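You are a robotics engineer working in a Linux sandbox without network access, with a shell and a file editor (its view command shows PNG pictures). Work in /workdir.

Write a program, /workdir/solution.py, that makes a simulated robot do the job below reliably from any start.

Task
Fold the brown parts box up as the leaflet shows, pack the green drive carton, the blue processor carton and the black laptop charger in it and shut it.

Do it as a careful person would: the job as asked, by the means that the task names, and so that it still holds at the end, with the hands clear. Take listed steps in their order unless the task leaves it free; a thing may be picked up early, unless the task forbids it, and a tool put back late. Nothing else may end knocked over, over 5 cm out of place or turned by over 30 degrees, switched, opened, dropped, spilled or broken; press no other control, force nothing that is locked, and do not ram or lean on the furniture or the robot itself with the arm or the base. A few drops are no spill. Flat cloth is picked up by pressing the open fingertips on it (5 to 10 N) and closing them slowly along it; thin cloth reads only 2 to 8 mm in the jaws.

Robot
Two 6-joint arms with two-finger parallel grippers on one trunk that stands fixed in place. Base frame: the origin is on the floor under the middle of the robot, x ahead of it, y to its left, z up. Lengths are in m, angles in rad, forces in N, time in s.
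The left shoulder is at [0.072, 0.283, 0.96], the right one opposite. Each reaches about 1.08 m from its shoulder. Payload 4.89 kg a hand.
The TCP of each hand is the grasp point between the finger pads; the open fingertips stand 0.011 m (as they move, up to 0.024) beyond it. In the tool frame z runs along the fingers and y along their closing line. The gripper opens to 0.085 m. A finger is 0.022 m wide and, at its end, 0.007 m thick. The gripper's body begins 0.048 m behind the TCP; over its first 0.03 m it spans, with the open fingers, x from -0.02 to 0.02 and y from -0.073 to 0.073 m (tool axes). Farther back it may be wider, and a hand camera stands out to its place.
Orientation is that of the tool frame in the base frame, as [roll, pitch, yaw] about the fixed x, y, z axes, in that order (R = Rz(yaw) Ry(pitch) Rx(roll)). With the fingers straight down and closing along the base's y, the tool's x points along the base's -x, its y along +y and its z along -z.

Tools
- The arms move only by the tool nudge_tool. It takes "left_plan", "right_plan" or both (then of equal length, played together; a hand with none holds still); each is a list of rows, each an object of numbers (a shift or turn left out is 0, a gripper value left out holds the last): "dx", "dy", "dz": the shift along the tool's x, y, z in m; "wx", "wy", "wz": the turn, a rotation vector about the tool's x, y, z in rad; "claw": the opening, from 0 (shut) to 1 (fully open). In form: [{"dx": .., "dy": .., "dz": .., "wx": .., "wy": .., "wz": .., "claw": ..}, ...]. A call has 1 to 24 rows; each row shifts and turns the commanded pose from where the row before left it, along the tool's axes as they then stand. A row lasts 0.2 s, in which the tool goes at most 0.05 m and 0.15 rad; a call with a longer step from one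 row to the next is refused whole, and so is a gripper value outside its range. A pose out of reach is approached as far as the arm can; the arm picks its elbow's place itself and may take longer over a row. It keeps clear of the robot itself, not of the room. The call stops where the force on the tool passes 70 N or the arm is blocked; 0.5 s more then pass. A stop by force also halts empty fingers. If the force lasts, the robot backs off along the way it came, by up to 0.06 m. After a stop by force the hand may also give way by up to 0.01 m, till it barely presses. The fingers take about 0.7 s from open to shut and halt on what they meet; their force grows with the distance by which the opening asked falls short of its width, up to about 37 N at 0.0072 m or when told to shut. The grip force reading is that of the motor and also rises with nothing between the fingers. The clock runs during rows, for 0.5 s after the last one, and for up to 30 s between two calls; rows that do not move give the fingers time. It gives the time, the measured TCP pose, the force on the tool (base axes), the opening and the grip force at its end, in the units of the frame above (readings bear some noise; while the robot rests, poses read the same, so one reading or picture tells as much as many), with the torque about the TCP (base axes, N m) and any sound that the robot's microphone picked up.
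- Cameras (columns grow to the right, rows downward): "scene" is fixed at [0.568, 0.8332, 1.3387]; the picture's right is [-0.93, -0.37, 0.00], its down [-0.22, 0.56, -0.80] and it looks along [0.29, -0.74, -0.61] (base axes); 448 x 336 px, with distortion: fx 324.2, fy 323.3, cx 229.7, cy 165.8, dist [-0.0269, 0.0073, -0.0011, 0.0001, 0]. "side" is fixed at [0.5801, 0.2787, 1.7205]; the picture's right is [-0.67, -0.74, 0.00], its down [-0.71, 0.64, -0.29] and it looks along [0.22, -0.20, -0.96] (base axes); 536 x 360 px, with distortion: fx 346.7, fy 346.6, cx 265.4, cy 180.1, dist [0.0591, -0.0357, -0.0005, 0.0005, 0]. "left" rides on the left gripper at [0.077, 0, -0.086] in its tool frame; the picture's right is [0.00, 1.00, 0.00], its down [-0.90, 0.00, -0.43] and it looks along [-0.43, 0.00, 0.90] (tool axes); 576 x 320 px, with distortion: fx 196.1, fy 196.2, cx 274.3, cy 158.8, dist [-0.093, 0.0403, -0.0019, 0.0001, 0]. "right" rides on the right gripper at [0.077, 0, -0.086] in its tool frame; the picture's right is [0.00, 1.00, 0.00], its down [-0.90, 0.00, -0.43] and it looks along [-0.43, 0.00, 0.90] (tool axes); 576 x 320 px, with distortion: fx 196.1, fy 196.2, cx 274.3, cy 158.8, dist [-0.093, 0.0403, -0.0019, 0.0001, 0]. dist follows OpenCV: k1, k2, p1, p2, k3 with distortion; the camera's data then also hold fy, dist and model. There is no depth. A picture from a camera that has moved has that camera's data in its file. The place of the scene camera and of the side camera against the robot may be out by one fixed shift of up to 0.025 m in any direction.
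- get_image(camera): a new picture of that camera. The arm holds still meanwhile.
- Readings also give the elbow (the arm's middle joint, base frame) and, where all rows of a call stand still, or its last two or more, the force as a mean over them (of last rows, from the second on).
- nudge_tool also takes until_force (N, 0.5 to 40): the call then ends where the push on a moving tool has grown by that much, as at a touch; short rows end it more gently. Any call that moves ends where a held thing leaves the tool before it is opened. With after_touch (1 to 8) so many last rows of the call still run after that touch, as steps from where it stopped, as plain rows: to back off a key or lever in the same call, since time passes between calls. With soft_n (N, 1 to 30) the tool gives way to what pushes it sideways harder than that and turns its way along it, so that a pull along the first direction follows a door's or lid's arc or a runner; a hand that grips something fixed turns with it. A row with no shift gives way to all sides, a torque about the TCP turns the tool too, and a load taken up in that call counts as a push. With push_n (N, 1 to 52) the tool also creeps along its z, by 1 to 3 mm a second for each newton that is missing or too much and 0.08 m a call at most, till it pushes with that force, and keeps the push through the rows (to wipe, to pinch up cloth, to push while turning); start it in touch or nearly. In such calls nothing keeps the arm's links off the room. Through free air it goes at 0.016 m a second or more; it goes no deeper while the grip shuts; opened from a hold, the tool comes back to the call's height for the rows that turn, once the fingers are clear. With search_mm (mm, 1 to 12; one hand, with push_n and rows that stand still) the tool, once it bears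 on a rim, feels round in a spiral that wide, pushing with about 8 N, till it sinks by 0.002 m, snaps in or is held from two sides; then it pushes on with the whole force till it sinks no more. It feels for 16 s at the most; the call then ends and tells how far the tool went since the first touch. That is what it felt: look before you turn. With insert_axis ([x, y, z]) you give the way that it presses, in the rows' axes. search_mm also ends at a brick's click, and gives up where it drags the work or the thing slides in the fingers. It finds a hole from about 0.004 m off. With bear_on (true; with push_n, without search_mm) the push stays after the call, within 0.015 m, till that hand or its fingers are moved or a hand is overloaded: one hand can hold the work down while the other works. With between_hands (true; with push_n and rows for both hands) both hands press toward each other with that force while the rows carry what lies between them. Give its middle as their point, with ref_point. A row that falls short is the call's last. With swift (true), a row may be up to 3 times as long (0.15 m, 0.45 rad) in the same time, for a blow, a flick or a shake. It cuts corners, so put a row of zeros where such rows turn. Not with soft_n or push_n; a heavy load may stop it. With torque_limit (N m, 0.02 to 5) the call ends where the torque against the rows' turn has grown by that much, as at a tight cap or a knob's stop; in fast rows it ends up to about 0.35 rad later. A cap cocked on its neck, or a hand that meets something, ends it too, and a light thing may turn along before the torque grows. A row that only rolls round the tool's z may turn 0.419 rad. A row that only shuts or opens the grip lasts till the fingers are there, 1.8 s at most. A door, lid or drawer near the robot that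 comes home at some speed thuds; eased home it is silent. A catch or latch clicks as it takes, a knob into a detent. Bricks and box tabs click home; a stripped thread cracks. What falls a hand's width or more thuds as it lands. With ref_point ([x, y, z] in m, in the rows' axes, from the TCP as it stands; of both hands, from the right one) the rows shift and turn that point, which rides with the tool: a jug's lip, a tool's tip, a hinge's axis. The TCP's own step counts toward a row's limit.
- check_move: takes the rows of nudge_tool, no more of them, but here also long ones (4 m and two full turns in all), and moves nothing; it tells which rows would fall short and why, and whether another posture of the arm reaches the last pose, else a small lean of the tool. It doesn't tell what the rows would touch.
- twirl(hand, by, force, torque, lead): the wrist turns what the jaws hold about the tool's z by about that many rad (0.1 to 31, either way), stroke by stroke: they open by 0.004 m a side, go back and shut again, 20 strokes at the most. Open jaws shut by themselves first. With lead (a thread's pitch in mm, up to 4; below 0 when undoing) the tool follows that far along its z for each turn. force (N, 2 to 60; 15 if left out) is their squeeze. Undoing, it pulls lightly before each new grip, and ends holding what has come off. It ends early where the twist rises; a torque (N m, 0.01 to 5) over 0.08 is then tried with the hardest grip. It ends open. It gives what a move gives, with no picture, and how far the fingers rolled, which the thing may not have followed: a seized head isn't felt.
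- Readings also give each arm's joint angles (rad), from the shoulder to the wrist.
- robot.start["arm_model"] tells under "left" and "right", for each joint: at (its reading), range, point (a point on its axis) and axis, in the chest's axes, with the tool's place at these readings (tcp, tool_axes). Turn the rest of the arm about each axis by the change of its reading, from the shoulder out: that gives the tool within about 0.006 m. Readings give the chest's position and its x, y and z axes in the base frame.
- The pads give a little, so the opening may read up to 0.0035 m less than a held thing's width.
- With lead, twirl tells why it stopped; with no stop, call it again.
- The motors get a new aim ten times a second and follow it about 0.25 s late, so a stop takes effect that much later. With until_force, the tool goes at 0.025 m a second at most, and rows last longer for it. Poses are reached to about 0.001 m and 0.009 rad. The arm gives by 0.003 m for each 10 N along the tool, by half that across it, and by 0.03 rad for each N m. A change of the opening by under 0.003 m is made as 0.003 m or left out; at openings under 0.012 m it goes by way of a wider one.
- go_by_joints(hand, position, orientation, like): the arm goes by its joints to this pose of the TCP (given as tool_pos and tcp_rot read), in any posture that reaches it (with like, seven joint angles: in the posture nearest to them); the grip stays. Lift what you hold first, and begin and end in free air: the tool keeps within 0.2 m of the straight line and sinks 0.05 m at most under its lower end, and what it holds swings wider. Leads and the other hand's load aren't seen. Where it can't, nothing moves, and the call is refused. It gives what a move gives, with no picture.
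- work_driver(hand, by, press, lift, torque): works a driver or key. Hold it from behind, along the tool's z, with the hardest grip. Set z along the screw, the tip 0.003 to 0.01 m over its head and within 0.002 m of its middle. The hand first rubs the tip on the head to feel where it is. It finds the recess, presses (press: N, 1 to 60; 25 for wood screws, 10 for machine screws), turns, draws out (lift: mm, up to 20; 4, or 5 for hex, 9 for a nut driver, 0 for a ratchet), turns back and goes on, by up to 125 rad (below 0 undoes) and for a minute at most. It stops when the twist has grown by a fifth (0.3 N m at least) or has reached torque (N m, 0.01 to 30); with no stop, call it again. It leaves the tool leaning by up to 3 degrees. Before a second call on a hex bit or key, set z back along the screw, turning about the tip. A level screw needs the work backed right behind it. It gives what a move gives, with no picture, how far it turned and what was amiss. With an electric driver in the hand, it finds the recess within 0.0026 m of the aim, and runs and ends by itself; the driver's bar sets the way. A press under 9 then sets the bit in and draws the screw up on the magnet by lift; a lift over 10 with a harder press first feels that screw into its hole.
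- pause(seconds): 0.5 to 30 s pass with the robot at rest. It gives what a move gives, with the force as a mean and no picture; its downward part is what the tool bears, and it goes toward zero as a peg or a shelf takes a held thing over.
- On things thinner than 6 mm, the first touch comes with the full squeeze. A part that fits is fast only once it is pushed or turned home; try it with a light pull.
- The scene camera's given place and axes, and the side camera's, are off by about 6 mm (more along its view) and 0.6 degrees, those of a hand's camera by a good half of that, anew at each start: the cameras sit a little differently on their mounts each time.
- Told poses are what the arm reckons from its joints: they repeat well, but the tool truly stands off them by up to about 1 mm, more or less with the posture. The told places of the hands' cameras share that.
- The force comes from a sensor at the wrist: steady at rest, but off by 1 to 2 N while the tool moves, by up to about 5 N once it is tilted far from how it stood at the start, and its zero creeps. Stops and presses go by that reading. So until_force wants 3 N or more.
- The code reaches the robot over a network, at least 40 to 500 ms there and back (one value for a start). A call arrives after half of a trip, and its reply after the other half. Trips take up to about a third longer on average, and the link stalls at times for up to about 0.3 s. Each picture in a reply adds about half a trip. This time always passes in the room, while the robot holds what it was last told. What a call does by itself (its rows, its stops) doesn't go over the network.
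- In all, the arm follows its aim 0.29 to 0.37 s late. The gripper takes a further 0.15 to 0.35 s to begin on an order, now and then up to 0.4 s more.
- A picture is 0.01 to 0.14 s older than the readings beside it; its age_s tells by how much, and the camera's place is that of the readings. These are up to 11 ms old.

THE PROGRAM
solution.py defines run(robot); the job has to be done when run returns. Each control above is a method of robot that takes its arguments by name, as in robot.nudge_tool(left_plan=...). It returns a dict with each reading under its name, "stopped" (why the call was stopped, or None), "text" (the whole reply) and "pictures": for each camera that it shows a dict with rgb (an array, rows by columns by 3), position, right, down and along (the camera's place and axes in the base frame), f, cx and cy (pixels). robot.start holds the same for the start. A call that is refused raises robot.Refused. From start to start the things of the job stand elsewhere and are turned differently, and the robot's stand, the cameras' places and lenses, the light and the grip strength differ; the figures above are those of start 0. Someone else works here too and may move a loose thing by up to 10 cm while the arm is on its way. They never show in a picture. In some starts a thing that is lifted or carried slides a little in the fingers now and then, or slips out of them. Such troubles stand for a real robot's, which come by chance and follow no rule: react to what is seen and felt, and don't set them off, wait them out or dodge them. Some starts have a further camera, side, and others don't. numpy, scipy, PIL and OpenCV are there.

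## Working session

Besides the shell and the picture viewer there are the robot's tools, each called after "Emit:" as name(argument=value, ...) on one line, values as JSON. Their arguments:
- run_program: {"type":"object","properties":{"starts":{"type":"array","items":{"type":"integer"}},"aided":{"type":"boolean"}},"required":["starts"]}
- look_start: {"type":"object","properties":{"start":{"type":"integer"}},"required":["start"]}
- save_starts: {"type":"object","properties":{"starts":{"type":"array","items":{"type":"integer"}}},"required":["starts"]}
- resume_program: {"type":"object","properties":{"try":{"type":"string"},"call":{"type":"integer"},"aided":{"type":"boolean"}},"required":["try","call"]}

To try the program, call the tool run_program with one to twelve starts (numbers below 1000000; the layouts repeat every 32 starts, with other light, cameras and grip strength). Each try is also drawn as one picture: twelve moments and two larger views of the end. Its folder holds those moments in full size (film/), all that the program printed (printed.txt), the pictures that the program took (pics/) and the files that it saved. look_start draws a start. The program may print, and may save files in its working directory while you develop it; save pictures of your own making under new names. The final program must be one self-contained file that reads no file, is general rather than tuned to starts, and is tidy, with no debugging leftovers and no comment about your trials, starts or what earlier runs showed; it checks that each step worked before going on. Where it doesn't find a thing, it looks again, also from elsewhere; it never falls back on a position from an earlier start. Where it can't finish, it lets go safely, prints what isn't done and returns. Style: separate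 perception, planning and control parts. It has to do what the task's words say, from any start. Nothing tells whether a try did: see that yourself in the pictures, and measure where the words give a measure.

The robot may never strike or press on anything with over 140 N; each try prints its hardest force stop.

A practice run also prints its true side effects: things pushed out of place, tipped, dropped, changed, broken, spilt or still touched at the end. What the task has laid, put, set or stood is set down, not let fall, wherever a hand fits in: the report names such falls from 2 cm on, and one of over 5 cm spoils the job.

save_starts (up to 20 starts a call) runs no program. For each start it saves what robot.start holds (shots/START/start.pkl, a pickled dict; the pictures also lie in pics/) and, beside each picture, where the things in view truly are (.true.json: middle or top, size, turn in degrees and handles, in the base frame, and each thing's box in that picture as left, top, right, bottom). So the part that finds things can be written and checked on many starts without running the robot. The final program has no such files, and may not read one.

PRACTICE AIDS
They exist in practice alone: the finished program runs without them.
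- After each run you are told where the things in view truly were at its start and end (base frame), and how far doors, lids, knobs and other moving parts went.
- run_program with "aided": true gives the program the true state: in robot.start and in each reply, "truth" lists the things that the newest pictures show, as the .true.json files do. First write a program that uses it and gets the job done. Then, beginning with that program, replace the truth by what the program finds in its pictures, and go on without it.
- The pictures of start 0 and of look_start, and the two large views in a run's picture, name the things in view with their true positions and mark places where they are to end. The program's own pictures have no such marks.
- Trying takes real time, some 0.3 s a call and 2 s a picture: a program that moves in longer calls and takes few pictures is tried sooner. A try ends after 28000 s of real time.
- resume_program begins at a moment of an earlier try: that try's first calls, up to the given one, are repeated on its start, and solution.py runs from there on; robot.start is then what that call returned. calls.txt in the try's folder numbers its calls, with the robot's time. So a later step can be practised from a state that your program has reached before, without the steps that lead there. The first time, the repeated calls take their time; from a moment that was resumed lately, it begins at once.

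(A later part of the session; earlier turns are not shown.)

```bash
cd /workdir && sed -n 330,640p dev/src/5*.py; cat dev/spy.py dev/build.py dev/sum
```

```text
        hands.move(box, right=outward, step=12)
        self.inspect('right', bent={'front': 52, 'top': 57, 'inner': 10})

    def lock_front(self):
        """The fingers close on both layers of the front wall like pliers, and rock till the tabs click in."""
        hands, box = self.hands, self.box
        self.hold_floor('left')
        wide, clicks = pliers_way(-23), hands.clicks
        hands.hover(box, right=[wide.moved([0, -70, 100]), wide.moved([0, -70, 55])])
        hands.move(box, right=[wide.moved([0, -65, 0]), wide.moved([0, -35, 3])], step=10)
        hands.move(box, right=[wide.moved([0, -15, 2]), wide], step=6, settle=2)
        for slopes in ((-23, 0), (0, 25), (25, 50), (50, 70)):
            hands.move(box, right=[pliers_way(slope) for slope in np.linspace(*slopes, 5)[1:]], settle=1)
        hands.move(box, right=front_pinch(-12).moved(2 * Y).asking(28), settle=2)
        hands.move(box, right=front_pinch(-12), settle=4)
        for stroke in range(28):
            hands.move(box, right=front_pinch((-6, 0, 6, 0)[stroke % 4], 20 - stroke / 4).asking(7.5), settle=3)
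            if hands.clicks >= clicks + 2:
                break
        hands.move(box, right=front_pinch().asking(7.5), settle=1)
        hands.move(box, right=front_pinch().asking(30), settle=3)
        hands.move(box, right=front_pinch(z=120).asking(30), step=15)
        if hands.clicks < clicks + 2:
            raise Setback("the tabs haven't clicked in")
        self.bends.update(top=80, inner=99)
        self.inspect('right', bent={'front': 90})

    def pinch_front(self, side, way):
        self.hands.hover(self.box, **{side: way.drawn_back(88).asking(35)})
        self.hands.move(self.box, **{side: way.asking(35)}, step=15)
        self.hands.move(self.box, **{side: way}, settle=3)
        if not 6 < self.hands.gap(side) < 14:
            raise Setback("the front wall isn't between the fingers")

    def unpinch_front(self, side, way):
        self.hands.move(self.box, **{side: way.asking(30)}, settle=3)
        self.hands.move(self.box, **{side: way.drawn_back(88).asking(30)}, step=20)

    def shift_tray(self):
        if self.hands.bearing:
            self.inspect(*self.hands.bearing)
        goal = self.bench.child(*self.packing_place)
        if np.any(abs(goal.place_of(self.box)) > (6, 20, 4)):
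            way = front_pinch(z=22).moved(-Y)
            self.pinch_front('right', way)
            self.hands.move(goal, right=way, step=6, settle=2)
            self.box = goal
            self.unpinch_front('right', way)
            self.inspect(*SIDES)
        if np.any(abs(goal.place_of(self.box)) > (8, 25, 6)):
            raise Setback("the tray didn't follow the fingers")

    def raise_back(self):
        """A slanting fingertip hooks under the back wall's overhanging end and swings it up."""
        self.shift_tray()
        hands, box = self.hands, self.box
        self.hold_tray()
        outside = back_hook(0).moved([-35, 0, -4])
        hands.hover(box, left=[outside.at_height(130), outside])
        if hands.move(box, left=[back_hook(0).moved(-4 * UP)] + [back_hook(angle) for angle in np.linspace(0, 84, 14)],
                      step=5, until_force=25):
            raise Setback('the back wall jams')
        hands.wait(5)
        hands.move(box, left=[back_hook(angle) for angle in np.linspace(84, 20, 8)[1:]])
        hands.move(box, left=[back_hook(20).moved(-25 * X), back_hook(20).moved(-55 * X)._replace(turn=attitude(10, 35, 190))],
                   step=12)
        self.inspect('left', bent={'back': 35})

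    def fold_lid_edge(self, crease, hold_y):
        """The right fingertip presses the lid flat on the bench; the empty tray tips up meanwhile."""
        spot = (0, hold_y, 7)
        leans = [attitude(toward + 90, lean, toward) for lean, toward in ((30, -90), (30, -110), (35, -120), (42, -125))]
        turn = self.arms['right'].first_within_reach(self.bench, self.box, leans, lambda at: [Way(np.add(spot, 100 * UP), at)])
        self.hands.hold('right', self.box, spot, turn, 45)
        self.bend(crease)

    def level_tray(self):
        """Takes the tray by its front wall and lowers it, if it has stayed tipped."""
        self.inspect(*SIDES)
        if self.bends['floor'] > 5:
            ways = [tipped(front_pinch(z=30).moved(-Y), tilt) for tilt in np.linspace(self.bends['floor'], 0, 12)]
            self.hands.hover(self.box, left=Way([0, 100, 220], attitude()), right=PARKED['right'])
            self.pinch_front('left', ways[0])
            self.hands.move(self.box, left=ways)
            self.unpinch_front('left', ways[-1])
            self.hands.rise('left', self.box, 200)
            self.inspect(*SIDES)
        if self.bends['floor'] > 5:
            raise Setback('the tray is still tipped')

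    # ---- Packing ----

    def obstacles(self, thing):
        return ([(frame, other.corners) for other, frame in self.things.items() if other != thing]
                + [(self.box, corners) for corners in TRAY_OBSTACLES])

    def solids(self, thing):
        ground = slab(rectangle(0, 600, 0, 900), -50) + CARD * UP
        return ([(frame, slab(other.corners, other.height)) for other, frame in self.things.items() if other != thing]
                + [(self.box, block) for block in TRAY_WALLS + [OPEN_LID]] + [(self.bench, ground)])

    def pack(self, thing):
        self.hands.hover(self.box, left=PARKED['left'])
        self.locate(thing)
        for _ in range(8):
            grasp = plan_grasp(self.arms['right'], self.bench, thing, self.things[thing], self.obstacles(thing))
            if grasp is None:
                self.fetch(thing)
            elif self.still_there(thing, grasp.frame, Way(np.array([0, 0, 85]), attitude(), grasp.gap)):
                return self.transfer(thing, grasp)
        raise Setback(f'the {thing.name} cannot be had')

    def fetch(self, thing):
        """Draws the thing to where it can be grasped."""
        hands, bench = self.hands, self.bench
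        plan = plan_fetch(self.arms['right'], bench, self.box, thing, self.things[thing], self.obstacles(thing))
        if plan is None:
            raise Setback(f'the {thing.name} is hemmed in')
        goal, turn = plan

        def top():
            return Way(bench.local(self.things[thing].world(thing.height * UP)), turn)

        hands.move(bench, right=Way(np.array([140, 150, 170]), turn))
        if self.still_there(thing, bench, top().moved(70 * UP)):
            self.draw(top(), bench.local(goal.origin))
            hands.move(bench, right=Way(np.array([140, 150, 170]), turn))
            self.locate(thing)

    def draw(self, top, goal):
        """Sets a fingertip on a thing's top and draws it over to a place in the bench's frame."""
        hands, bench = self.hands, self.bench
        hands.hover(bench, right=[top.moved(70 * UP), top.moved(30 * UP)])
        touched = hands.move(bench, right=top.moved(-8 * UP), step=5, until_force=3)
        way = hands.way('right', bench)
        if touched and way.tip[2] < top.tip[2] + 14:
            way = way.moved(hands.press('right', bench, way, -UP, 7, 6) * -UP)
            hands.move(bench, right=top._replace(tip=goal).at_height(way.tip[2]), step=8)
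        hands.rise('right', bench, top.tip[2] + 75)

    def transfer(self, thing, grasp):
        """Takes the thing to its berth in the tray, and looks whether it lies well there."""
        frame, berth = self.things[thing], berth_of(thing, self.box)
        source = frame.child(0, 0, round(frame.place_of(grasp.frame)[2] / 90) * 90)
        self.grip(thing, source, grasp.gap)
        self.deliver(thing, [source, self.box.child(20, -60, 90), berth], source)
        for view in self.tour(self.box, TRAY_LOOKOUTS):
            seen = self.find([view], thing, berth, (-24, 24), (-24, 24))
            if seen and well_packed(thing, self.box, seen):
                self.things[thing], self.astray = seen, None
                return self.packed.add(thing)
        raise Setback(f"the {thing.name} doesn't lie well in the tray")

    def deliver(self, thing, route, retreat):
        """Carries the held thing along the route and sets it down at its end, or else at `retreat`."""
        try:
            self.carry(thing, *route)
            self.set_down(thing, route[-1])
        except Setback:
            if self.holds(thing):
                self.hands.rise('right', self.bench, thing.grip_height + CARRY_HEIGHT + 10, holding(thing).asked)
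                self.carry(thing, retreat)
                self.set_down(thing, retreat)
            raise
        finally:
            self.astray = self.hands.pose('right')[0]

    def holds(self, thing):
        return thing.grip - thing.squeeze + 0.9 < self.hands.gap('right') < thing.grip + 2.5

    def grip(self, thing, spot, gap):
        hands, way = self.hands, holding(thing).asking(gap)
        hands.hover(spot, right=[way.at_height(thing.height + 65), way.at_height(thing.height + 42)])
        if hands.move(spot, right=way, step=5, until_force=4):
            raise Setback(f'the fingers met something beside the {thing.name}')
        hands.move(spot, right=holding(thing), settle=4)
        if not self.holds(thing):
            raise Setback(f"the {thing.name} isn't square between the fingers")

    def carry(self, thing, *spots):
        """Takes the held thing over these spots, one after the other."""
        ways = [holding(thing)._replace(tip=self.bench.local(spot.origin), turn=attitude(spot.yaw - self.bench.yaw))
                .at_height(thing.grip_height + CARRY_HEIGHT) for spot in spots]
        self.hands.move(self.bench, right=ways, step=25, carrying=True)
        self.hands.hover(self.bench, right=ways[-1])
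        if not self.holds(thing):
            raise Setback(f'the {thing.name} has left the fingers')

    def set_down(self, thing, spot):
        hands, way = self.hands, holding(thing)
        hands.move(spot, right=way.at_height(max(thing.grip_height - 12, 1)), step=5, until_force=3, carrying=True)
        way = way.at_height(hands.way('right', spot).tip[2])
        if way.tip[2] > thing.grip_height + 13 and in_tray(self.box, spot):
            raise Setback(f"the {thing.name} doesn't go down")
        hands.move(spot, right=way.asking(thing.grip + 7), settle=3)
        hands.move(spot, right=way.at_height(95).asking(thing.grip + 7), step=15)

    def recover(self, thing):
        """Gets a thing that has fallen, or lies badly in the tray, to lie flat on the bench."""
        hands, bench, arm = self.hands, self.bench, self.arms['right']
        self.tumbled.add(thing)
        for _ in range(5):
            middle = self.examine(thing)
            self.astray = middle.origin
            lowest = bench.local(middle.world(thing.block))[:, 2].min()
            level = abs(middle.turn[2]).max() > 0.975 and lowest < 8 and not in_tray(self.box, middle)
            if level and abs(middle.turn[2, 2]) > 0.9:
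                self.astray = None
                return
            topple = level and plan_topple(arm, bench, thing, middle, self.obstacles(thing))
            rescue = topple or plan_rescue(arm, bench, thing, middle, self.solids(thing))
            if topple:
                foot, ways = topple
                hands.hover(foot, right=ways[0])
                if not hands.move(foot, right=ways[1], step=5, until_force=4):
                    hands.move(foot, right=ways[2], step=4, until_force=8)
                hands.rise('right', bench, 110)
            elif rescue:
                self.rescue(*rescue, free_spot(arm, bench, self.box, self.obstacles(thing)))
            else:
                self.loosen(thing, middle)
        raise Setback(f"the {thing.name} won't lie flat")

    def rescue(self, thing, grasp, spot):
        """Lifts the thing as it lies and sets it down on a free spot."""
        self.grip(thing, grasp.frame, grasp.gap)
        held = self.hands.way('right', self.bench)._replace(gap=thing.grip, asked=holding(thing).asked)
        self.hands.move(self.bench, right=held.moved(50 * UP), step=12, carrying=True)
        over = Frame(*grasp.frame.origin, np.degrees(np.arctan2(*grasp.frame.turn[1::-1, 0])))
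        self.deliver(thing, [over, spot], spot)

    def loosen(self, thing, middle):
        """Draws a thing that cannot be grasped a little way off the tray's walls."""
        top = self.bench.local(middle.origin + min(thing.size / 2 / np.maximum(abs(middle.turn[2]), 0.01)) * UP)
        inward = self.bench.local(self.box.origin) - top
        inward *= [1, 1, 0] / max(np.hypot(*inward[:2]), 1)
        self.draw(Way(top, attitude(45)), top + inward * (25 if in_tray(self.box, middle) else -35))

    # ---- Shutting ----

    def push_in(self):
        """Both open fingertips push the near side wall till the box no longer hangs over the edge."""
        hands, bench = self.hands, self.bench
        x, y, _ = bench.place_of(self.box)
        way = Way(np.array([-HALF_WIDTH - CARD / 2 - FLANK, 0, 14]), attitude(), FULL_GAP)
        outside = way.moved(-14 * X)
        hands.hover(self.box, right=[outside.at_height(SAFE_HEIGHT), outside.at_height(70)])
        hands.move(self.box, right=outside, step=15)
        goal = bench.child(max(x, HALF_WIDTH + 14), y)
        hands.move(goal, right=way, step=5, settle=1)
        self.box = goal
        hands.move(goal, right=[outside, outside.at_height(SAFE_HEIGHT)], step=20)
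        self.inspect(*SIDES)
        if bench.place_of(self.box)[0] < HALF_WIDTH + 4:
            raise Setback("the box didn't follow the fingers")

    def shut(self):
        """The left finger swings the lid over; the right one first steadies the box and then tucks the flap in."""
        hands, box = self.hands, self.box
        swing, lower, tuck, home = shutting_ways()
        hands.hold('right', box, (0, -83, 54), attitude(90, 30, -90), 20)
        behind = swing[0].moved(25 * Y)
        hands.hover(box, left=[behind.at_height(220), behind])
        self.bends.update(back=55, lid=25)
        if hands.move(box, left=swing, step=8, until_force=9):
            raise Setback("the lid's wings catch on the walls")
        aside = hands.way('right', box).moved([0, -25, 16])
        hands.aim['right'] = hands.pose('right')
        hands.hover(box, right=[aside.moved(25 * Y), aside, tuck[0].moved(-28 * Y)], step=8)
        hands.move(box, right=tuck[0], step=5)
        if hands.move(box, left=lower, right=tuck, step=4, until_force=12):
            raise Setback("the lid's flap catches on the front wall")
        hands.move(box, right=[aside, aside.moved([0, -20, 60])], step=12)
        hands.move(box, left=home, step=4)
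        hands.press('left', box, home[-1], -UP, 8, 12)
        if hands.force('left', box)[2] < 4 or hands.way('left', box).tip[2] > home[-1].tip[2] + 4:
            raise Setback("the lid doesn't go down")
        hands.wait(15)
        hands.move(box, left=home[-1].moved(8 * UP), step=1.5)
        self.bends.update(back=88, lid=91)
        self.inspect(*SIDES)
        if self.bends['back'] + self.bends['lid'] < 173:
            raise Setback("the lid has sprung open again")


def run(robot):
    job = Job(robot)
    steps = job.steps()
    for number, (_, step) in enumerate(steps):
        try:
            job.attempt(step)
        except (Setback, robot.Refused) as setback:
            job.let_go()
            print(f'Stopped, as {setback}. Not done: ' + '; '.join(title for title, _ in steps[number:]) + '.')
            return
    print('The box is folded, packed and shut.')


# ======== DEV ONLY ========
import sys, json, time, traceback
ABBR={'left side':'Ls','right side':'Rs','left front ear':'Lfe','right front ear':'Rfe','left back ear':'Lbe','right back ear':'Rbe','front wall':'fw','wall top':'wt','inner wall':'iw','back wall':'bw','lid':'lid','lid flap':'flap','left lid wing':'Lw','right lid wing':'Rw'}
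def LOG(*a):
    with open('log.txt','a') as o: print(*a,file=o)
def V(v,n=1): return '['+' '.join('%.*f'%(n,a) for a in v)+']'
class Spy:
    def __init__(s,robot,n0=0):
        s.robot=robot; s.start=robot.start; s.Refused=robot.Refused; s.n=n0; s.T={}; s.last={}; s.job=None; s.see(robot.start); s.clock=0
    def see(s,r):
        s.now={t['name'].replace('brown parts box ',''):t for t in r.get('truth',[])}; s.T.update(s.now)
    def where(s):
        f=sys._getframe(2)
        while f and not (f.f_locals.get('self') is s.job and s.job is not None): f=f.f_back
        return '%s:%d'%(f.f_code.co_name,f.f_lineno-JOB0) if f else ''
    def ch(s,k,v,tol):
        v=np.array(v,float)
        if k in s.last and np.all(np.abs(v-s.last[k])<tol): return False
        s.last[k]=v; return True
    def __getattr__(s,name):
        def call(**kw):
            r=getattr(s.robot,name)(**kw); s.n+=1; s.see(r); out=[]
            B=s.job.box or Frame(0,0,740.,0)
            if 'left_tool_pos' in r:
                s.clock=r['clock']
                for h in SIDES:
                    g=r[h+'_finger_gap']*1e3; R=Rotation.from_euler('xyz',r[h+'_tcp_rot']).as_matrix()
                    tip=B.local(1000*np.array(r[h+'_tool_pos'])+R[:,2]*tip_reach(min(max(g,0),85))); F=(np.array(r[h+'_contact_force'])-s.job.hands.zero[h])@B.turn
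                    if s.ch(h,list(tip)+list(F/2)+[g],1.5 if h+'_plan' in kw else 4): out.append(h[0].upper()+V(tip)+(V(F) if np.linalg.norm(F)>1.2 else '')+('g%.1f'%g if g>.5 else '')+('/%.0fN'%r[h+'_finger_force'] if g>.5 and r[h+'_finger_force']>3 else ''))
            out+=['%s=%.0f'%(v,s.now[k]['now']) for k,v in ABBR.items() if k in s.now and s.ch(k,[s.now[k]['now']],1.5)]
            b=s.now.get('brown parts box')
            if b is not None:
                v=list(B.local(np.array(b['centre'])*1000))+[wrap(b['yaw']-B.yaw),b['tilt']]
                if s.ch('box',v,1.3): out.append('box'+V(v,0))
            for t in THINGS:
                b=s.now.get(t.name)
                if b is not None and s.ch(t.name,list(np.array(b['centre'])*1000)+[b['yaw'],b['tilt']],3): out.append(t.colour+V(list(B.local(np.array(b['centre'])*1000))+[wrap(b['yaw']-B.yaw),b['tilt']],0))
            extra=[l[:150] for l in r['text'].split('\n') if not l.startswith(('left_','right_','chest','left joints','right joints','clock','taken','hardest press','stops so far','left mean','right mean'))] if name!='get_image' else [kw['camera']+' pic']
            if out or (extra and name!='get_image') or name=='pause': LOG('#%d %s'%(s.n,s.where()),' '.join(out),' '.join(extra).replace('the force on the tool changed by as much as was asked; the commanded pose now l','touch ')[:90])
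            return r
        return call
JOB0=Job.__init__.__code__.co_firstlineno
def state_of(job):
    return dict(bench=list(job.bench or []),box=list(job.box or []),bends=dict(job.bends),mounts={k:list(v) for k,v in job.hands.mounts.items()},pp=list(job.packing_place) if job.packing_place is not None else None,packed={t.colour:list(f) for t,f in job.things.items()},bearing=job.hands.bearing,zero={k:list(v) for k,v in job.hands.zero.items()})
def restore(job,st):
    job.bench=Frame(*st['bench']); job.box=Frame(*st['box']); job.bends=st['bends']; job.bends.update({k:v for k,v in {'top':80,'inner':99}.items() if st['k']>10}); job.bends.update({k:88 for k in job.bends if 'ear' in k}); job.packing_place=np.array(st['pp'])
    for k,v in st['mounts'].items(): job.hands.mounts[k][:]=v
    job.packed={t for i,t in enumerate(THINGS) if st['k']>17+i}
    job.things={t:Frame(*st['packed'][t.colour]) for t in THINGS if t.colour in st['packed']}
    job.hands.bearing={k:tuple(v) for k,v in st['bearing'].items()}; job.hands.zero={k:np.array(v) for k,v in st['zero'].items()}
_looks=looks_bent; _fit=fit_box; _cal=calibrate; _look=Hands.look
def looks_bent(views,frame,bends,name):
    sc=np.array([card_cover(views,frame,{**bends,name:a}) for a in np.arange(bends[name]+15,-8,-15)]); ok=_looks(views,frame,bends,name)
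    LOG('   looks',name,'%.0f'%bends[name],'OK' if ok else 'NO',V(sc-sc[:3].max(),0)); return ok or LENIENT
def fit_box(views,frame,bends,loose=()):
    t=time.process_time(); f=_fit(views,frame,bends,loose); b=SPY.T.get('brown parts box')
    LOG('   fit moved',V(frame.place_of(f.frame)),'true',V(f.frame.place_of(Frame(b['centre'][0]*1e3,b['centre'][1]*1e3,740,b['yaw']))) if b else '','sup %.2f'%support(f),' '.join('%s=%.0f'%(''.join(w[0] for w in k.split()) if ' ' in k else k,v) for k,v in f.bends.items() if k in loose),'%.1fs'%(time.process_time()-t))
    FITS.append(dict(n=SPY.n,views=[v.n for v in views],frame=list(frame),bends=dict(bends),mounts=[list(v.mount) for v in views],truth={k:(t.get('now'),t.get('centre'),t.get('yaw')) for k,t in SPY.T.items()}))
    json.dump(FITS,open('fits.json','w'))
    return f
def calibrate(groups,mounts):
    t=time.process_time(); fr=_cal(groups,mounts); b=SPY.T.get('brown parts box')
    LOG('   calib',*[V(list(m[:3])+list(np.degrees(m[3:])),2) for m in mounts.values()],'true',V(fr[-1].place_of(Frame(b['centre'][0]*1e3,b['centre'][1]*1e3,740,b['yaw']))) if b else '','%.1fs'%(time.process_time()-t)); return fr
def look(self,side):
    v=_look(self,side); v.n=SPY.n; LOOKS[SPY.n]=dict(side=side,tcp=list(self.pose(side)[0]),turn=self.pose(side)[1].tolist(),gap=self.gap(side),mount=list(v.mount),box=list(SPY.job.box or []),bench=list(SPY.job.bench or []),truth={t.colour:[*SPY.T[t.name]['centre'],SPY.T[t.name]['yaw'],SPY.T[t.name]['tilt']] for t in THINGS if t.name in SPY.T}); json.dump(LOOKS,open('looks.json','w')); return v
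Hands.look=look
_find=find_thing; _fitt=fit_thing; QS=[]
def fit_thing(*a):
    r=_fitt(*a); QS.append(r[0]); return r
def find_thing(views,thing,area,xs,ys,**k):
    QS.clear(); t=time.process_time(); f=_find(views,thing,area,xs,ys,**k); b=SPY.T.get(thing.name); e=''
    if f and b: e=f.place_of(Frame(b['centre'][0]*1e3,b['centre'][1]*1e3,740,b['yaw'])); e[2]=wrap(e[2],thing.period); e=V(e)
    LOG('   find',thing.colour,'q',V(QS,2),e if f else 'NONE'); return f
_fallen=find_fallen; FALLS=[]
def find_fallen(views,thing,area,box):
    t=time.process_time(); f=_fallen(views,thing,area,box); b=SPY.T.get(thing.name)
    FALLS.append(dict(views=[v.n for v in views],thing=THINGS.index(thing),area=list(area),box=list(box),truth=b)); json.dump(FALLS,open('falls.json','w'))
    LOG('   fallen',thing.colour,len(views),'NONE' if f is None else V(box.local(f.origin),0)+' tilt %.0f'%np.degrees(np.arccos(abs(f.turn[2,2]))),'true',V(box.local(np.array(b['centre'])*1e3),0)+' tilt %s'%b['tilt'] if b else '','%.1fs'%(time.process_time()-t)); return f
FITS=[]; LOOKS={}
_print=print
def print(*a,**k):
    _print(*a,**k)
    if not k: LOG('!!',*a)
def run(robot):
    global SPY
    SPY=spy=Spy(robot,RESUME['n'] if RESUME else 0); job=spy.job=Job(spy); steps=job.steps(); states={}
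    if RESUME: restore(job,RESUME)
    for k,(title,step) in enumerate(steps):
        if k<(RESUME['k'] if RESUME else 0): continue
        states[k]=dict(state_of(job),n=spy.n,k=k); json.dump(states,open('states.json','w'))
        if k>=UNTIL: break
        LOG('== %d %s (t=%.0f) bench %s box %s'%(k,title,spy.clock,V(job.bench or []),V(job.box or [])))
        try: job.attempt(step)
        except (Setback,robot.Refused) as e:
            print('STOPPED at',k,title,':',e); job.let_go(); return
        except Exception:
            LOG(traceback.format_exc()); raise
    LOG('== end t=%.0f'%spy.clock,' '.join('%s=%.0f'%(v,spy.T[k]['now']) for k,v in ABBR.items() if k in spy.T))
"""build.py final | build.py UNTIL [RUN K] [lenient] [tries=N]"""
import sys,glob,json
src=''.join(open(f).read() for f in sorted(glob.glob('/workdir/dev/src/*.py')))
a=sys.argv[1:]
if a[0]!='final':
    exp='exp' in a; a=[x for x in a if x!='exp']; len_='lenient' in a; tr=[x for x in a if x.startswith('tries=')]; a=[x for x in a if x!='lenient' and x not in tr]; res=None
    if len(a)>1:
        d=glob.glob('/workdir/runs/%s*'%a[1])[0]; res=json.load(open(d+'/states.json'))[a[2]]; print('resume',d.split('/')[-1],'call',res['n'])
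    src+=open('/workdir/dev/spy.py').read()+'UNTIL=%s; LENIENT=%s; RESUME=%r\n'%(a[0],len_,res)+('TRIES=%s\n'%tr[0][6:] if tr else '')
if a[0]!='final' and exp: src+=open('/workdir/dev/exp.py').read()
compile(src,'s','exec'); open('/workdir/solution.py','w').write(src)
#!/bin/bash
# sum RUNPREFIX: short report
cd /workdir; for d in runs/$1*; do echo "-- $d: $(grep '^== ' $d/log.txt | sed -E 's/^== ([0-9]+) .*\(t=([0-9]+)\).*/\1@\2/' | tr '\n' ' ' | cut -c1-330)"; grep -n -E '^!!|Traceback|passed its limit|left the tool.*[0-9]N.*carry' $d/log.txt | cut -c1-150; done
```

```bash
cd /workdir && python3 dev/build.py 20 040_start7 19 && cat dev/exp.py | head -50; grep -n "== 19" -A40 runs/040_start7/log.txt | cut -c1-170
```

```text
resume 040_start7 call 268
def run(robot):
    job=Job(robot); hands=job.hands
    def chk(tag,side,ways,frame):
        ways=list(ways)
        if len(ways)>23: ways=[ways[int(i)] for i in np.linspace(0,len(ways)-1,23)]
        ways=[ways[0].at_height(max(ways[0].tip[2],150))]+ways
        poses=[{side:(*tool_pose(frame,w),0.0)} for w in ways]
        try: t=robot.check_move(**{side+'_plan':hands.rows(side,poses)})['text'].replace('\n',' ')
        except robot.Refused as e: t='REFUSED '+str(e)
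        if 'every row' not in t: _print(tag,V(frame[:2],0),t[25:190])
    def hold(spot,turn): w=Way(np.array(spot,float),turn); return [w.moved(100*UP),w]
    def crease(c,low): return [c.beside(100),c.beside(low),c.at_edge(0,9,low),c.at_edge(35,5,low),c.at_edge(65,5,low),c.on_face(110),c.on_face(c.over+8),c.on_face(85).moved(22*c.out+45*UP)]
    level=Frame(0,0,740.,0)
    for side in SIDES:
        other=SIDES[side=='left']; sg=1 if other=='left' else -1
        hands.hover(level,**{other:Way([520,sg*600,300],attitude()),side:Way([600,-sg*100+130,300],attitude())})
        for bx,by in ((632,80),(632,283),(696,80),(696,283)):
            B=Frame(bx,by,740.,0); bench=Frame(bx-58,-2000,740.,0)
            if side=='left':
                for s in (NEAR,FAR):
                    chk('side%d'%s,side,crease(side_crease('a',s),-11 if s<0 else 0),B)
                    i,o=ear_ways(s,1,attitude(-90)); chk('bear%d'%s,side,i+o,B)
                chk('holdL',side,hold((-10,35,7),attitude(0,30,90)),B)
            else:
                chk('holdR',side,hold((0,-50,7),attitude(0,30,-90)),B)
                for s in (NEAR,FAR):
                    i,o=ear_ways(s,-1,front_ear_attitude(job.arms[side],bench,B,s)); chk('fear%d'%s,side,[i[0].at_height(125)]+i+o,B)
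                chk('front',side,[Way([-70,-166,130],attitude(),25),Way([-90,-166,130],about(Y,-45)@attitude(-45),25),Way([-125,-166,70],LEVEL,25),front_grip(0,0,25,-120),front_grip(0,0,25)]+[front_grip(f,4,5.5) for f in (30,60,90)]+[front_grip(90,40,5.5),front_grip(50,18,24),front_grip(50,18,24,-135),Way([-135,-150,150],about(Y,-60)@attitude())],B)
                i,o=roll_ways(); chk('roll',side,i+o,B)
                chk('pliers',side,[pliers_way(s) for s in (-23,0,50)]+[front_pinch(-12),front_pinch(6),front_pinch(z=120)],B)
            chk('look',side,[LOOKOUTS[side]],B)
        for bx,by in ((630,26),(630,225),(696,26),(696,225)):
            B=Frame(bx,by,740.,0); swing,lower,tuck,home=shutting_ways()
            if side=='left':
                o=back_hook(0).moved([-35,0,-4])
                chk('hook',side,[o.at_height(130),o]+[back_hook(a) for a in (0,20,40,60,70,84,50,20)]+[back_hook(20).moved(-25*X),back_hook(20).moved(-55*X)._replace(turn=attitude(10,35,190)),back_hook(20).moved([-55,0,180])._replace(turn=attitude(10,35,190))],B)
                for c in (wing_crease('a',NEAR),wing_crease('a',FAR),flap_crease()): chk('lidedge',side,crease(c,-11 if c.out[0]<0 else 0),B)
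                chk('level',side,[tipped(front_pinch(z=30),t).drawn_back(d) for t,d in ((42,88),(42,0),(20,0),(0,0),(0,88))],B)
                chk('shut',side,[swing[0].moved(25*Y).at_height(220)]+swing+lower+home,B.child(47,0))
                chk('park',side,[PARKED[side]],B)
            else:
                chk('holdtray',side,hold((0,-5,8),attitude(90,22,-90)),B)
                for y in (160,185): chk('holdlid',side,hold((0,y,7),attitude(0,30,-90)),B)
                chk('traylook',side,TRAY_LOOKOUTS,B)
                chk('berths',side,[Way([*t.berth,z],attitude(90),t.grip) for t in THINGS for z in (95,10,95)],B)
                chk('push',side,[Way([-118,0,125],attitude(),85),Way([-118,0,14],attitude(),85)],B)
                chk('tuck',side,hold((0,-83,54),attitude(90,30,-90))+tuck,B.child(47,0))
                chk('park',side,[PARKED[side]],B)
            chk('look',side,[LOOKOUTS[side]],B.child(47,0))
306:== 19 pack the black laptop charger (t=656) bench [580.8 -220.0 740.1 0.1] box [635.8 115.2 740.1 0.4]
307-#270 look_from:55 R[73.6 -224.6 240.5]g85.1 
308-   find black q [0.90 0.94] [1.5 1.5 -0.1]
309-#272 fetch:424 R[84.0 -186.2 170.2][1.1 -0.9 -0.7] 
310-#273 look_from:55 R[235.3 -253.0 95.9][0.4 -1.0 -0.6] 
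311-   find black q [0.86 0.94 0.82] [0.0 -1.5 0.4]
312-#275 fetch:427 R[234.1 -255.4 56.1][-0.1 0.5 -1.1] 
313-#276 fetch:428 R[233.6 -255.3 27.2][0.2 -0.4 1.9] stopped in row 8 (right hand): touch ies on the row's line, as far along as t
314-#277 fetch:431 R[233.5 -255.3 27.1][-0.7 -0.5 5.1] 
315-#279 fetch:432 R[134.1 -274.5 27.3][1.9 0.5 5.5] black[134 -273 13 170 0] 
316-#280 fetch:433 R[133.1 -274.8 97.1][-0.0 -0.9 1.0] 
317-#281 fetch:434 R[83.4 -185.3 169.5] 
318-#282 tour:111 R[83.9 -185.8 200.4][0.7 0.7 -0.9] 
319-#283 look_from:55 R[73.6 -225.2 239.7][-1.4 1.2 0.6]g85.1 
320-   find black q [0.78 0.93] [1.5 1.0 -0.6]
321-#286 look_from:55 R[134.1 -273.1 84.0]g85.1 
322-   find black q [0.77 0.90 0.86] [0.5 -1.0 -0.6]
323-#289 grip:461 R[134.7 -273.9 69.9]g85.1 
324-#290 grip:462 R[133.4 -274.2 15.9]g85.1 
325-#291 grip:464 R[133.5 -274.2 11.3]g72.0/20N 
326-#292 carry:472 R[92.3 -198.4 80.6]g66.1 black[114 -221 22 159 90] stopped in row 12 (right hand): the held thing left the tool; the commanded pose is now th
327-!! Trying again, as the thing slipped out of the fingers.
328-#293 let_go:50 R[92.0 -197.8 125.1]g66.1 
329-#294 inspect:90 R[92.0 -197.7 169.9]g66.1 
330-#295 look_from:55 L[-0.3 198.9 220.4]g85.1 R[-0.4 -109.9 199.9][0.9 -0.9 -0.4]g85.1 
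331-   fit moved [0.2 -0.1 0.2] true [-1.1 -1.1 -0.5] sup 0.96 ns=91 fs=91 front=91 back=33 nw=89 fw=87 0.4s
332-   fit moved [0.2 -0.7 0.2] true [-1.1 -0.5 -0.5] sup 0.58 floor=7 ns=94 fs=93 front=91 back=40 nw=89 fw=87 1.5s
333-#298 pack:400 L[-0.3 340.7 219.6] 
334-#299 look_from:55 R[73.0 -226.2 239.2]g85.1 
335-   find black q [0.41 0.35] NONE
336-#301 look_from:55 R[33.0 -185.6 240.9]g85.1 
337-   find black q [0.45 0.16] NONE
338-#303 look_from:55 R[74.2 -75.4 239.1][0.6 -0.4 -1.0]g85.1 
339-   find black q [0.62 0.74] [1.9 5.7 -1.1]
340-#305 look_from:55 R[116.9 -216.1 85.1][0.2 0.9 1.0]g85.1 
341-   find black q [0.46 0.42] NONE
342-#307 look_from:55 R[136.0 -165.1 112.9]g85.1 
343-   find black q [0.37 0.20] NONE
344-#309 tour:111 R[135.6 -165.5 199.8]g85.1 
345-#310 look_from:55 R[71.9 -225.4 239.2]g85.1 
346-   find black q [0.42 0.34] NONE
```

Emit:
resume_program(try="040_start7", call=268, aided=true)

```text
start 7: the program ran to its end; ended at 940 s after 134 calls; force stops 0; side effects: none; picture: runs/042_start7/film.png
truly, at the start (base frame, m): brown parts box middle [0.744, 0.159, 0.741], turned 32.0 degrees; green drive carton middle [0.773, -0.107, 0.749], turned 114.0 degrees; brown parts box inside top [0.743, 0.161, 0.743], turned 32.0 degrees; blue processor carton middle [0.661, -0.112, 0.75], turned -100.0 degrees; black laptop charger middle [0.871, -0.137, 0.753], turned 171.0 degrees; brown parts box left back ear middle [0.591, 0.183, 0.741], turned to 0.0 degrees (shut 90.0, open 0.0); brown parts box left lid wing middle [0.546, 0.274, 0.741], turned to 0.0 degrees (shut 90.0, open 0.0); brown parts box back wall middle [0.69, 0.246, 0.741], turned to -0.0 degrees (shut 90.0, open 0.0); brown parts box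 lid middle [0.638, 0.328, 0.741], turned to -0.0 degrees (shut 90.0, open 0.0); brown parts box left side middle [0.645, 0.097, 0.741], turned to 0.0 degrees (shut 90.0, open 0.0); brown parts box lid flap middle [0.589, 0.406, 0.741], turned to 0.0 degrees (shut 90.0, open 0.0); brown parts box right lid wing middle [0.727, 0.387, 0.741], turned to 0.0 degrees (shut 90.0, open 0.0); brown parts box right back ear middle [0.789, 0.307, 0.741], turned to 0.0 degrees (shut 90.0, open 0.0); brown parts box left front ear middle [0.7, 0.01, 0.741], turned to -0.0 degrees (shut 90.0, open 0.0); large fan rotor middle [0.91, -0.38, 0.961], turned to 0.0 degrees (shut 0.0, open 360.0); large case fan middle [0.91, -0.38, 0.96], turned -90.0 degrees
truly, at the end (base frame, m): brown parts box middle [0.596, 0.104, 0.741], turned -5.0 degrees; green drive carton middle [0.528, 0.123, 0.752], turned 85.0 degrees; brown parts box inside top [0.596, 0.106, 0.743], turned -5.0 degrees; blue processor carton middle [0.628, 0.136, 0.753], turned -95.0 degrees; black laptop charger middle [0.581, 0.076, 0.756], turned 0.0 degrees; brown parts box right back ear middle [0.665, 0.171, 0.767], turned to 90.5 degrees (shut 90.0, open 0.0); brown parts box wall top middle [0.59, 0.031, 0.793], turned to 81.2 degrees (shut 90.0, open 0.0); brown parts box left back ear middle [0.539, 0.183, 0.768], turned to 89.5 degrees (shut 90.0, open 0.0); brown parts box back wall middle [0.605, 0.202, 0.756], turned to 33.9 degrees (shut 90.0, open 0.0); brown parts box right side middle [0.687, 0.096, 0.767], turned to 90.7 degrees (shut 90.0, open 0.0); brown parts box inner wall middle [0.59, 0.035, 0.768], turned to 97.9 degrees (shut 90.0, open 0.0); brown parts box left side middle [0.504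, 0.113, 0.767], turned to 88.7 degrees (shut 90.0, open 0.0); brown parts box front wall middle [0.589, 0.028, 0.767], turned to 89.5 degrees (shut 90.0, open 0.0); brown parts box right front ear middle [0.651, 0.026, 0.767], turned to 89.6 degrees (shut 90.0, open 0.0); brown parts box lid flap middle [0.616, 0.333, 0.867], turned to 81.4 degrees (shut 90.0, open 0.0); brown parts box left front ear middle [0.527, 0.037, 0.768], turned to 89.6 degrees (shut 90.0, open 0.0)
truly, parts that move: brown parts box left back ear turns from 90 (shut) to 0 (open) degrees: 0 at the start, -51.2 to 165.6 on the way, 89.5 at the end; brown parts box left lid wing turns from 90 (shut) to 0 (open) degrees: 0 at the start, -3.9 to 148.8 on the way, 88.9 at the end; brown parts box back wall turns from 90 (shut) to 0 (open) degrees: -0 at the start, -0.1 to 85.1 on the way, 33.9 at the end; brown parts box lid turns from 90 (shut) to 0 (open) degrees: -0 at the start, -0.7 to 0.1 on the way, -0.7 at the end; brown parts box left side turns from 90 (shut) to 0 (open) degrees: 0 at the start, -2.1 to 152.5 on the way, 88.7 at the end; brown parts box lid flap turns from 90 (shut) to 0 (open) degrees: 0 at the start, 0 to 137 on the way, 81.4 at the end; brown parts box right lid wing turns from 90 (shut) to 0 (open) degrees: 0 at the start, 0 to 148.1 on the way, 88.4 at the end; brown parts box right back ear turns from 90 (shut) to 0 (open) degrees: 0 at the start, -49.9 to 168 on the way, 90.5 at the end
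Trying again, as the thing slipped out of the fingers.
Trying again, as the black laptop charger doesn't lie well in the tray.
Trying again, as the fingers met something beside the black laptop charger.
Trying again, as the fingers met something beside the black laptop charger.
Trying again, as the black laptop charger isn't square between the fingers.
STOPPED at 19 pack the black laptop charger : the black laptop charger isn't square between the fingers
```

```bash
cd /workdir; cut -c1-190 runs/042_start7/log.txt
```

```text
== 19 pack the black laptop charger (t=0) bench [580.8 -220.0 740.1 0.1] box [635.8 115.2 740.1 0.4]
#269 pack:412 L[-0.2 340.3 219.5] R[19.9 -19.8 229.4]g85.1 Ls=90 Rs=91 Lfe=90 Rfe=90 Lbe=90 Rbe=90 fw=90 wt=81 iw=98 lid=-1 flap=81 box[-1 -1 1 -0 0] green[-42 1 12 90 0] blue[28 33 13 -89 0
#270 look_from:58 R[73.7 -225.6 241.1]g85.1 Lw=89 Rw=88 
   find black q [0.90 0.94 0.85] [1.5 1.7 0.4]
#272 fetch:433 R[83.8 -185.9 169.5][1.5 -1.0 0.7] 
#273 look_from:58 R[235.4 -253.6 95.1][1.0 -1.0 0.1] 
   find black q [0.60 0.85 0.92] [-0.0 -1.3 0.4]
#275 draw:442 R[233.3 -254.1 56.5] 
#276 draw:443 R[233.1 -254.8 27.2][-0.2 0.0 2.2] stopped in row 8 (right hand): touch ies on the row's line, as far along as t
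#278 draw:446 R[233.2 -254.8 27.1][-1.8 -0.4 6.2] 
#279 draw:447 R[133.3 -276.2 27.4][1.8 0.2 3.4] black[133 -275 13 171 0] 
#280 draw:448 R[132.8 -276.3 98.5][-0.5 -0.6 1.1] 
#281 fetch:436 R[83.4 -185.9 170.3] 
#282 look_from:58 R[73.4 -225.5 239.9][0.1 1.3 -0.6]g85.1 
   find black q [0.75 0.91] [1.4 1.1 -0.1]
#285 look_from:58 R[135.0 -274.6 85.8]g85.1 
   find black q [0.77 0.92 0.87] [0.4 -0.9 -0.6]
#288 grip:482 R[134.0 -276.3 72.3]g85.1 
#289 grip:483 R[133.7 -276.3 16.3]g85.1 
#290 grip:485 R[133.7 -276.3 11.9]g72.5/20N 
#291 carry:493 R[93.0 -199.6 81.6]g66.1 black[118 -231 13 -102 0] stopped in row 12 (right hand): the held thing left the tool; the commanded pose is now th
!! Trying again, as the thing slipped out of the fingers.
#292 let_go:53 R[93.0 -199.5 124.9]g66.1 
#293 inspect:93 R[92.5 -199.4 170.1]g66.1 
#294 look_from:58 L[-0.7 199.5 220.6]g85.1 R[0.2 -110.8 200.3][-0.1 -1.1 1.1]g85.1 
   fit moved [0.2 -0.5 0.1] true [-1.0 -0.7 -0.5] sup 0.97 ns=91 fs=91 front=91 back=33 nw=89 fw=87 0.5s
   fit moved [-0.7 -0.5 -1.0] true [-0.1 -0.7 0.7] sup 0.38 floor=7 ns=94 fs=93 front=105 back=47 nw=105 fw=111 1.5s
#297 pack:412 L[0.6 340.3 219.4] 
#298 look_from:58 R[148.0 -113.9 135.5][-0.2 0.3 -1.5]g85.1 
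#300 look_from:58 R[7.6 -143.3 134.4]g85.1 
#302 look_from:58 R[72.9 -198.7 134.5]g85.1 
#304 look_from:58 R[91.2 -219.8 134.8]g85.1 
   fallen black 4 [118 -231 15] tilt 3 true [117 -231 13] tilt 0 3.0s
#306 look_from:58 R[73.2 -224.8 240.6]g85.1 
   find black q [0.86 0.94] [-0.1 1.3 -0.1]
#308 look_from:58 R[118.9 -231.3 85.4]g85.1 
   find black q [0.75 0.90 0.85] [0.9 1.3 0.4]
#310 grip:482 R[118.3 -232.5 72.6]g85.1 
#311 grip:483 R[117.8 -231.6 15.8]g85.1 
#312 grip:485 R[117.8 -231.6 11.5][-0.5 -0.4 1.9]g72.0/20N 
#313 carry:493 R[27.8 -27.3 83.1][-0.5 -0.9 -1.0]g72.0/20N bw=34 black[28 -29 81 -0 1] 
#315 set_down:500 R[28.7 -27.5 17.8][-1.3 0.3 0.4]g72.0/21N black[29 -29 16 -0 0] stopped in row 15 (right hand): touch ies on the row's line, as far along as 
#316 set_down:504 R[27.8 -27.9 20.1][0.0 0.3 2.2]g79.5 
#317 set_down:505 R[27.4 -28.0 101.4][0.0 1.1 1.2]g79.5 
#318 look_from:58 R[19.3 -20.7 230.1]g85.1 
   find black q [0.07 0.05 0.09] NONE
#320 look_from:58 R[0.5 9.5 230.4]g85.1 
   find black q [0.29 0.23 0.46] NONE
#322 look_from:58 R[59.4 -90.1 230.9][0.5 0.9 -0.8]g85.1 
   find black q [0.05 0.35 0.21] NONE
#324 look_from:58 R[-20.1 -49.7 229.9][-0.5 -0.7 1.5]g85.1 
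   find black q [0.15 0.15 0.16] NONE
!! Trying again, as the black laptop charger doesn't lie well in the tray.
#326 look_from:58 L[-0.3 199.6 219.6]g85.1 R[0.3 -109.7 199.6][0.8 0.7 -0.7]g85.1 
   fit moved [-0.2 -0.0 0.0] true [-0.9 -0.7 -0.5] sup 0.96 ns=91 fs=91 front=90 back=33 nw=89 fw=87 0.5s
   fit moved [0.5 -0.7 0.2] true [-1.5 -0.0 -0.6] sup 0.56 floor=31 ns=103 fs=108 front=102 back=64 nw=88 fw=87 1.4s
#329 pack:412 L[0.2 340.5 219.8] 
#330 look_from:58 R[81.4 -113.4 135.0]g85.1 
#332 look_from:58 R[83.8 56.6 134.8]g85.1 
#334 look_from:58 R[-57.7 27.9 135.3]g85.1 
#336 look_from:58 R[112.9 25.8 135.5]g85.1 
   fallen black 4 [73 44 31] tilt 42 true [28 -29 16] tilt 0 3.3s
#338 grip:482 R[22.2 23.3 72.5][1.5 -2.0 -0.7]g85.1 
#339 grip:483 R[43.9 32.4 52.9][1.1 -0.8 0.7]g85.1 stopped in row 8 (right hand): touch ies on the row's line, as far along as t
!! Trying again, as the fingers met something beside the black laptop charger.
#340 let_go:52 R[-6.8 32.6 53.0][2.0 -0.7 -0.8]g85.1 box[-37 -9 3 -6 4] green[-78 -3 11 84 4] blue[-6 21 16 -96 4] black[-12 -41 19 -6 4] 
#341 let_go:53 R[-6.3 32.4 124.8]g85.1 box[-37 -9 1 -6 0] green[-77 -3 12 84 0] blue[-5 21 13 -96 0] black[-10 -41 16 -6 0] 
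#342 inspect:93 R[-6.4 32.6 170.2]g85.1 
#343 look_from:58 L[0.1 199.8 220.0][0.4 0.8 -1.6]g85.1 R[0.7 -110.8 200.0][-1.1 1.7 0.9]g85.1 
   fit moved [-6.1 -11.1 -5.2] true [-30.8 -1.0 -0.3] sup 0.42 ns=45 fs=44 front=91 back=33 nw=58 fw=123 0.9s
   fit moved [14.1 11.3 0.3] true [-51.1 -20.4 -5.8] sup 0.08 floor=23 ns=39 fs=116 front=90 back=76 nw=78 fw=135 1.7s
   fit moved [6.2 -1.7 1.5] true [-1.5 -0.9 -0.3] sup 0.96 ns=91 fs=92 front=91 back=33 nw=89 fw=88 0.4s
   fit moved [4.9 49.6 2.4] true [-1.6 0.6 -0.2] sup 0.86 floor=2 ns=92 fs=92 front=97 back=34 nw=122 fw=87 1.2s
#346 pack:412 L[0.5 340.2 219.2][-0.3 -0.6 1.1] R[45.1 -98.2 199.9]g85.1 box[-1 -1 1 -0 0] 
#347 look_from:58 R[165.1 -17.8 135.1]g85.1 
#349 look_from:58 R[14.0 110.0 134.1]g85.1 
#351 look_from:58 R[83.5 60.7 135.6][0.5 0.5 -1.0]g85.1 
#353 look_from:58 R[104.9 42.2 135.3][-0.7 1.0 0.8]g85.1 
   fallen black 4 NONE true [28 -30 16] tilt 0 3.2s
#355 look_from:58 R[61.5 -79.9 135.5]g85.1 
#357 look_from:58 R[48.1 89.4 134.5][-0.5 -0.1 -1.2]g85.1 
#359 look_from:58 R[-88.9 47.6 135.1][0.3 0.1 1.2]g85.1 
#361 look_from:58 R[79.5 61.5 134.8]g85.1 
   fallen black 4 [72 40 32] tilt 47 true [28 -30 16] tilt 0 2.6s
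#363 grip:482 R[29.3 23.1 82.2][1.3 -1.9 -0.5]g85.1 
#364 grip:483 R[65.6 36.0 46.6][1.6 -0.5 1.7]g85.1 black[32 -29 16 4 0] stopped in row 13 (right hand): touch ies on the row's line, as far along as 
!! Trying again, as the fingers met something beside the black laptop charger.
#365 let_go:52 R[15.8 35.3 46.5][2.0 -0.0 3.3]g85.1 Ls=89 green[-73 12 12 89 0] black[-15 -30 16 4 0] 
#366 let_go:53 R[15.4 35.5 123.7]g85.1 
#367 inspect:93 R[15.5 35.7 170.4]g85.1 
#368 look_from:58 L[-0.2 200.3 220.3]g84.8 R[-0.4 -110.1 199.7][-2.2 2.4 0.8]g85.1 
   fit moved [-1.8 -0.2 -0.7] true [-0.7 -0.8 -0.6] sup 0.93 ns=89 fs=91 front=91 back=33 nw=89 fw=88 0.4s
   fit moved [-1.2 -0.7 -0.6] true [-1.2 -0.3 -0.7] sup 0.56 floor=31 ns=103 fs=107 front=104 back=63 nw=89 fw=88 1.3s
#371 pack:412 L[-0.9 339.5 219.4] 
#372 look_from:58 R[136.1 -38.3 134.6]g85.1 
#374 look_from:58 R[-15.8 88.3 134.8]g85.1 
#376 look_from:58 R[54.0 38.9 134.8][-0.3 0.9 -0.9]g85.1 
#378 look_from:58 R[75.5 20.5 135.1]g85.1 
   fallen black 4 [71 56 21] tilt 12 true [-13 -30 16] tilt 0 2.9s
#380 grip:482 R[71.3 53.0 79.0]g55.2 
#382 grip:483 R[73.9 42.4 29.9]g55.2 
#383 grip:485 R[74.0 42.3 27.4]g38.4 blue[26 33 13 -90 0] 
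!! Trying again, as the black laptop charger isn't square between the fingers.
#384 let_go:53 R[74.1 41.6 125.0]g38.4 
#385 inspect:93 R[74.1 41.7 169.6]g38.4 
#386 look_from:58 L[-0.0 200.6 219.9][-0.6 -1.1 0.3]g85.1 R[-0.3 -110.0 200.3][0.6 -0.2 2.0]g85.1 
   fit moved [-1.6 -0.6 0.7] true [-1.0 -1.4 -0.3] sup 0.94 ns=89 fs=91 front=90 back=33 nw=90 fw=87 0.4s
   fit moved [-0.7 -1.6 0.8] true [-1.9 -0.4 -0.4] sup 0.59 floor=31 ns=103 fs=108 front=101 back=63 nw=89 fw=87 1.6s
#389 pack:412 L[-0.3 340.8 220.6] 
#390 look_from:58 R[135.6 -24.0 134.0][-0.4 0.2 -1.2]g85.1 
#392 look_from:58 R[-15.9 103.6 136.6]g85.1 
#394 look_from:58 R[53.5 54.8 135.0]g85.1 
#396 look_from:58 R[75.9 35.8 135.2]g85.1 
   fallen black 4 [71 39 37] tilt 52 true [-14 -31 16] tilt 0 3.8s
#398 grip:482 R[31.8 11.6 86.3][1.6 -2.0 -0.8]g85.1 
#399 grip:483 R[62.8 32.1 51.7]g85.1 
#400 grip:485 R[66.9 34.6 47.4]g66.1 
!! STOPPED at 19 pack the black laptop charger : the black laptop charger isn't square between the fingers
#401 let_go:52 R[16.6 34.2 47.9]g66.1 
#402 let_go:53 R[16.4 34.1 125.1]g66.1 
```

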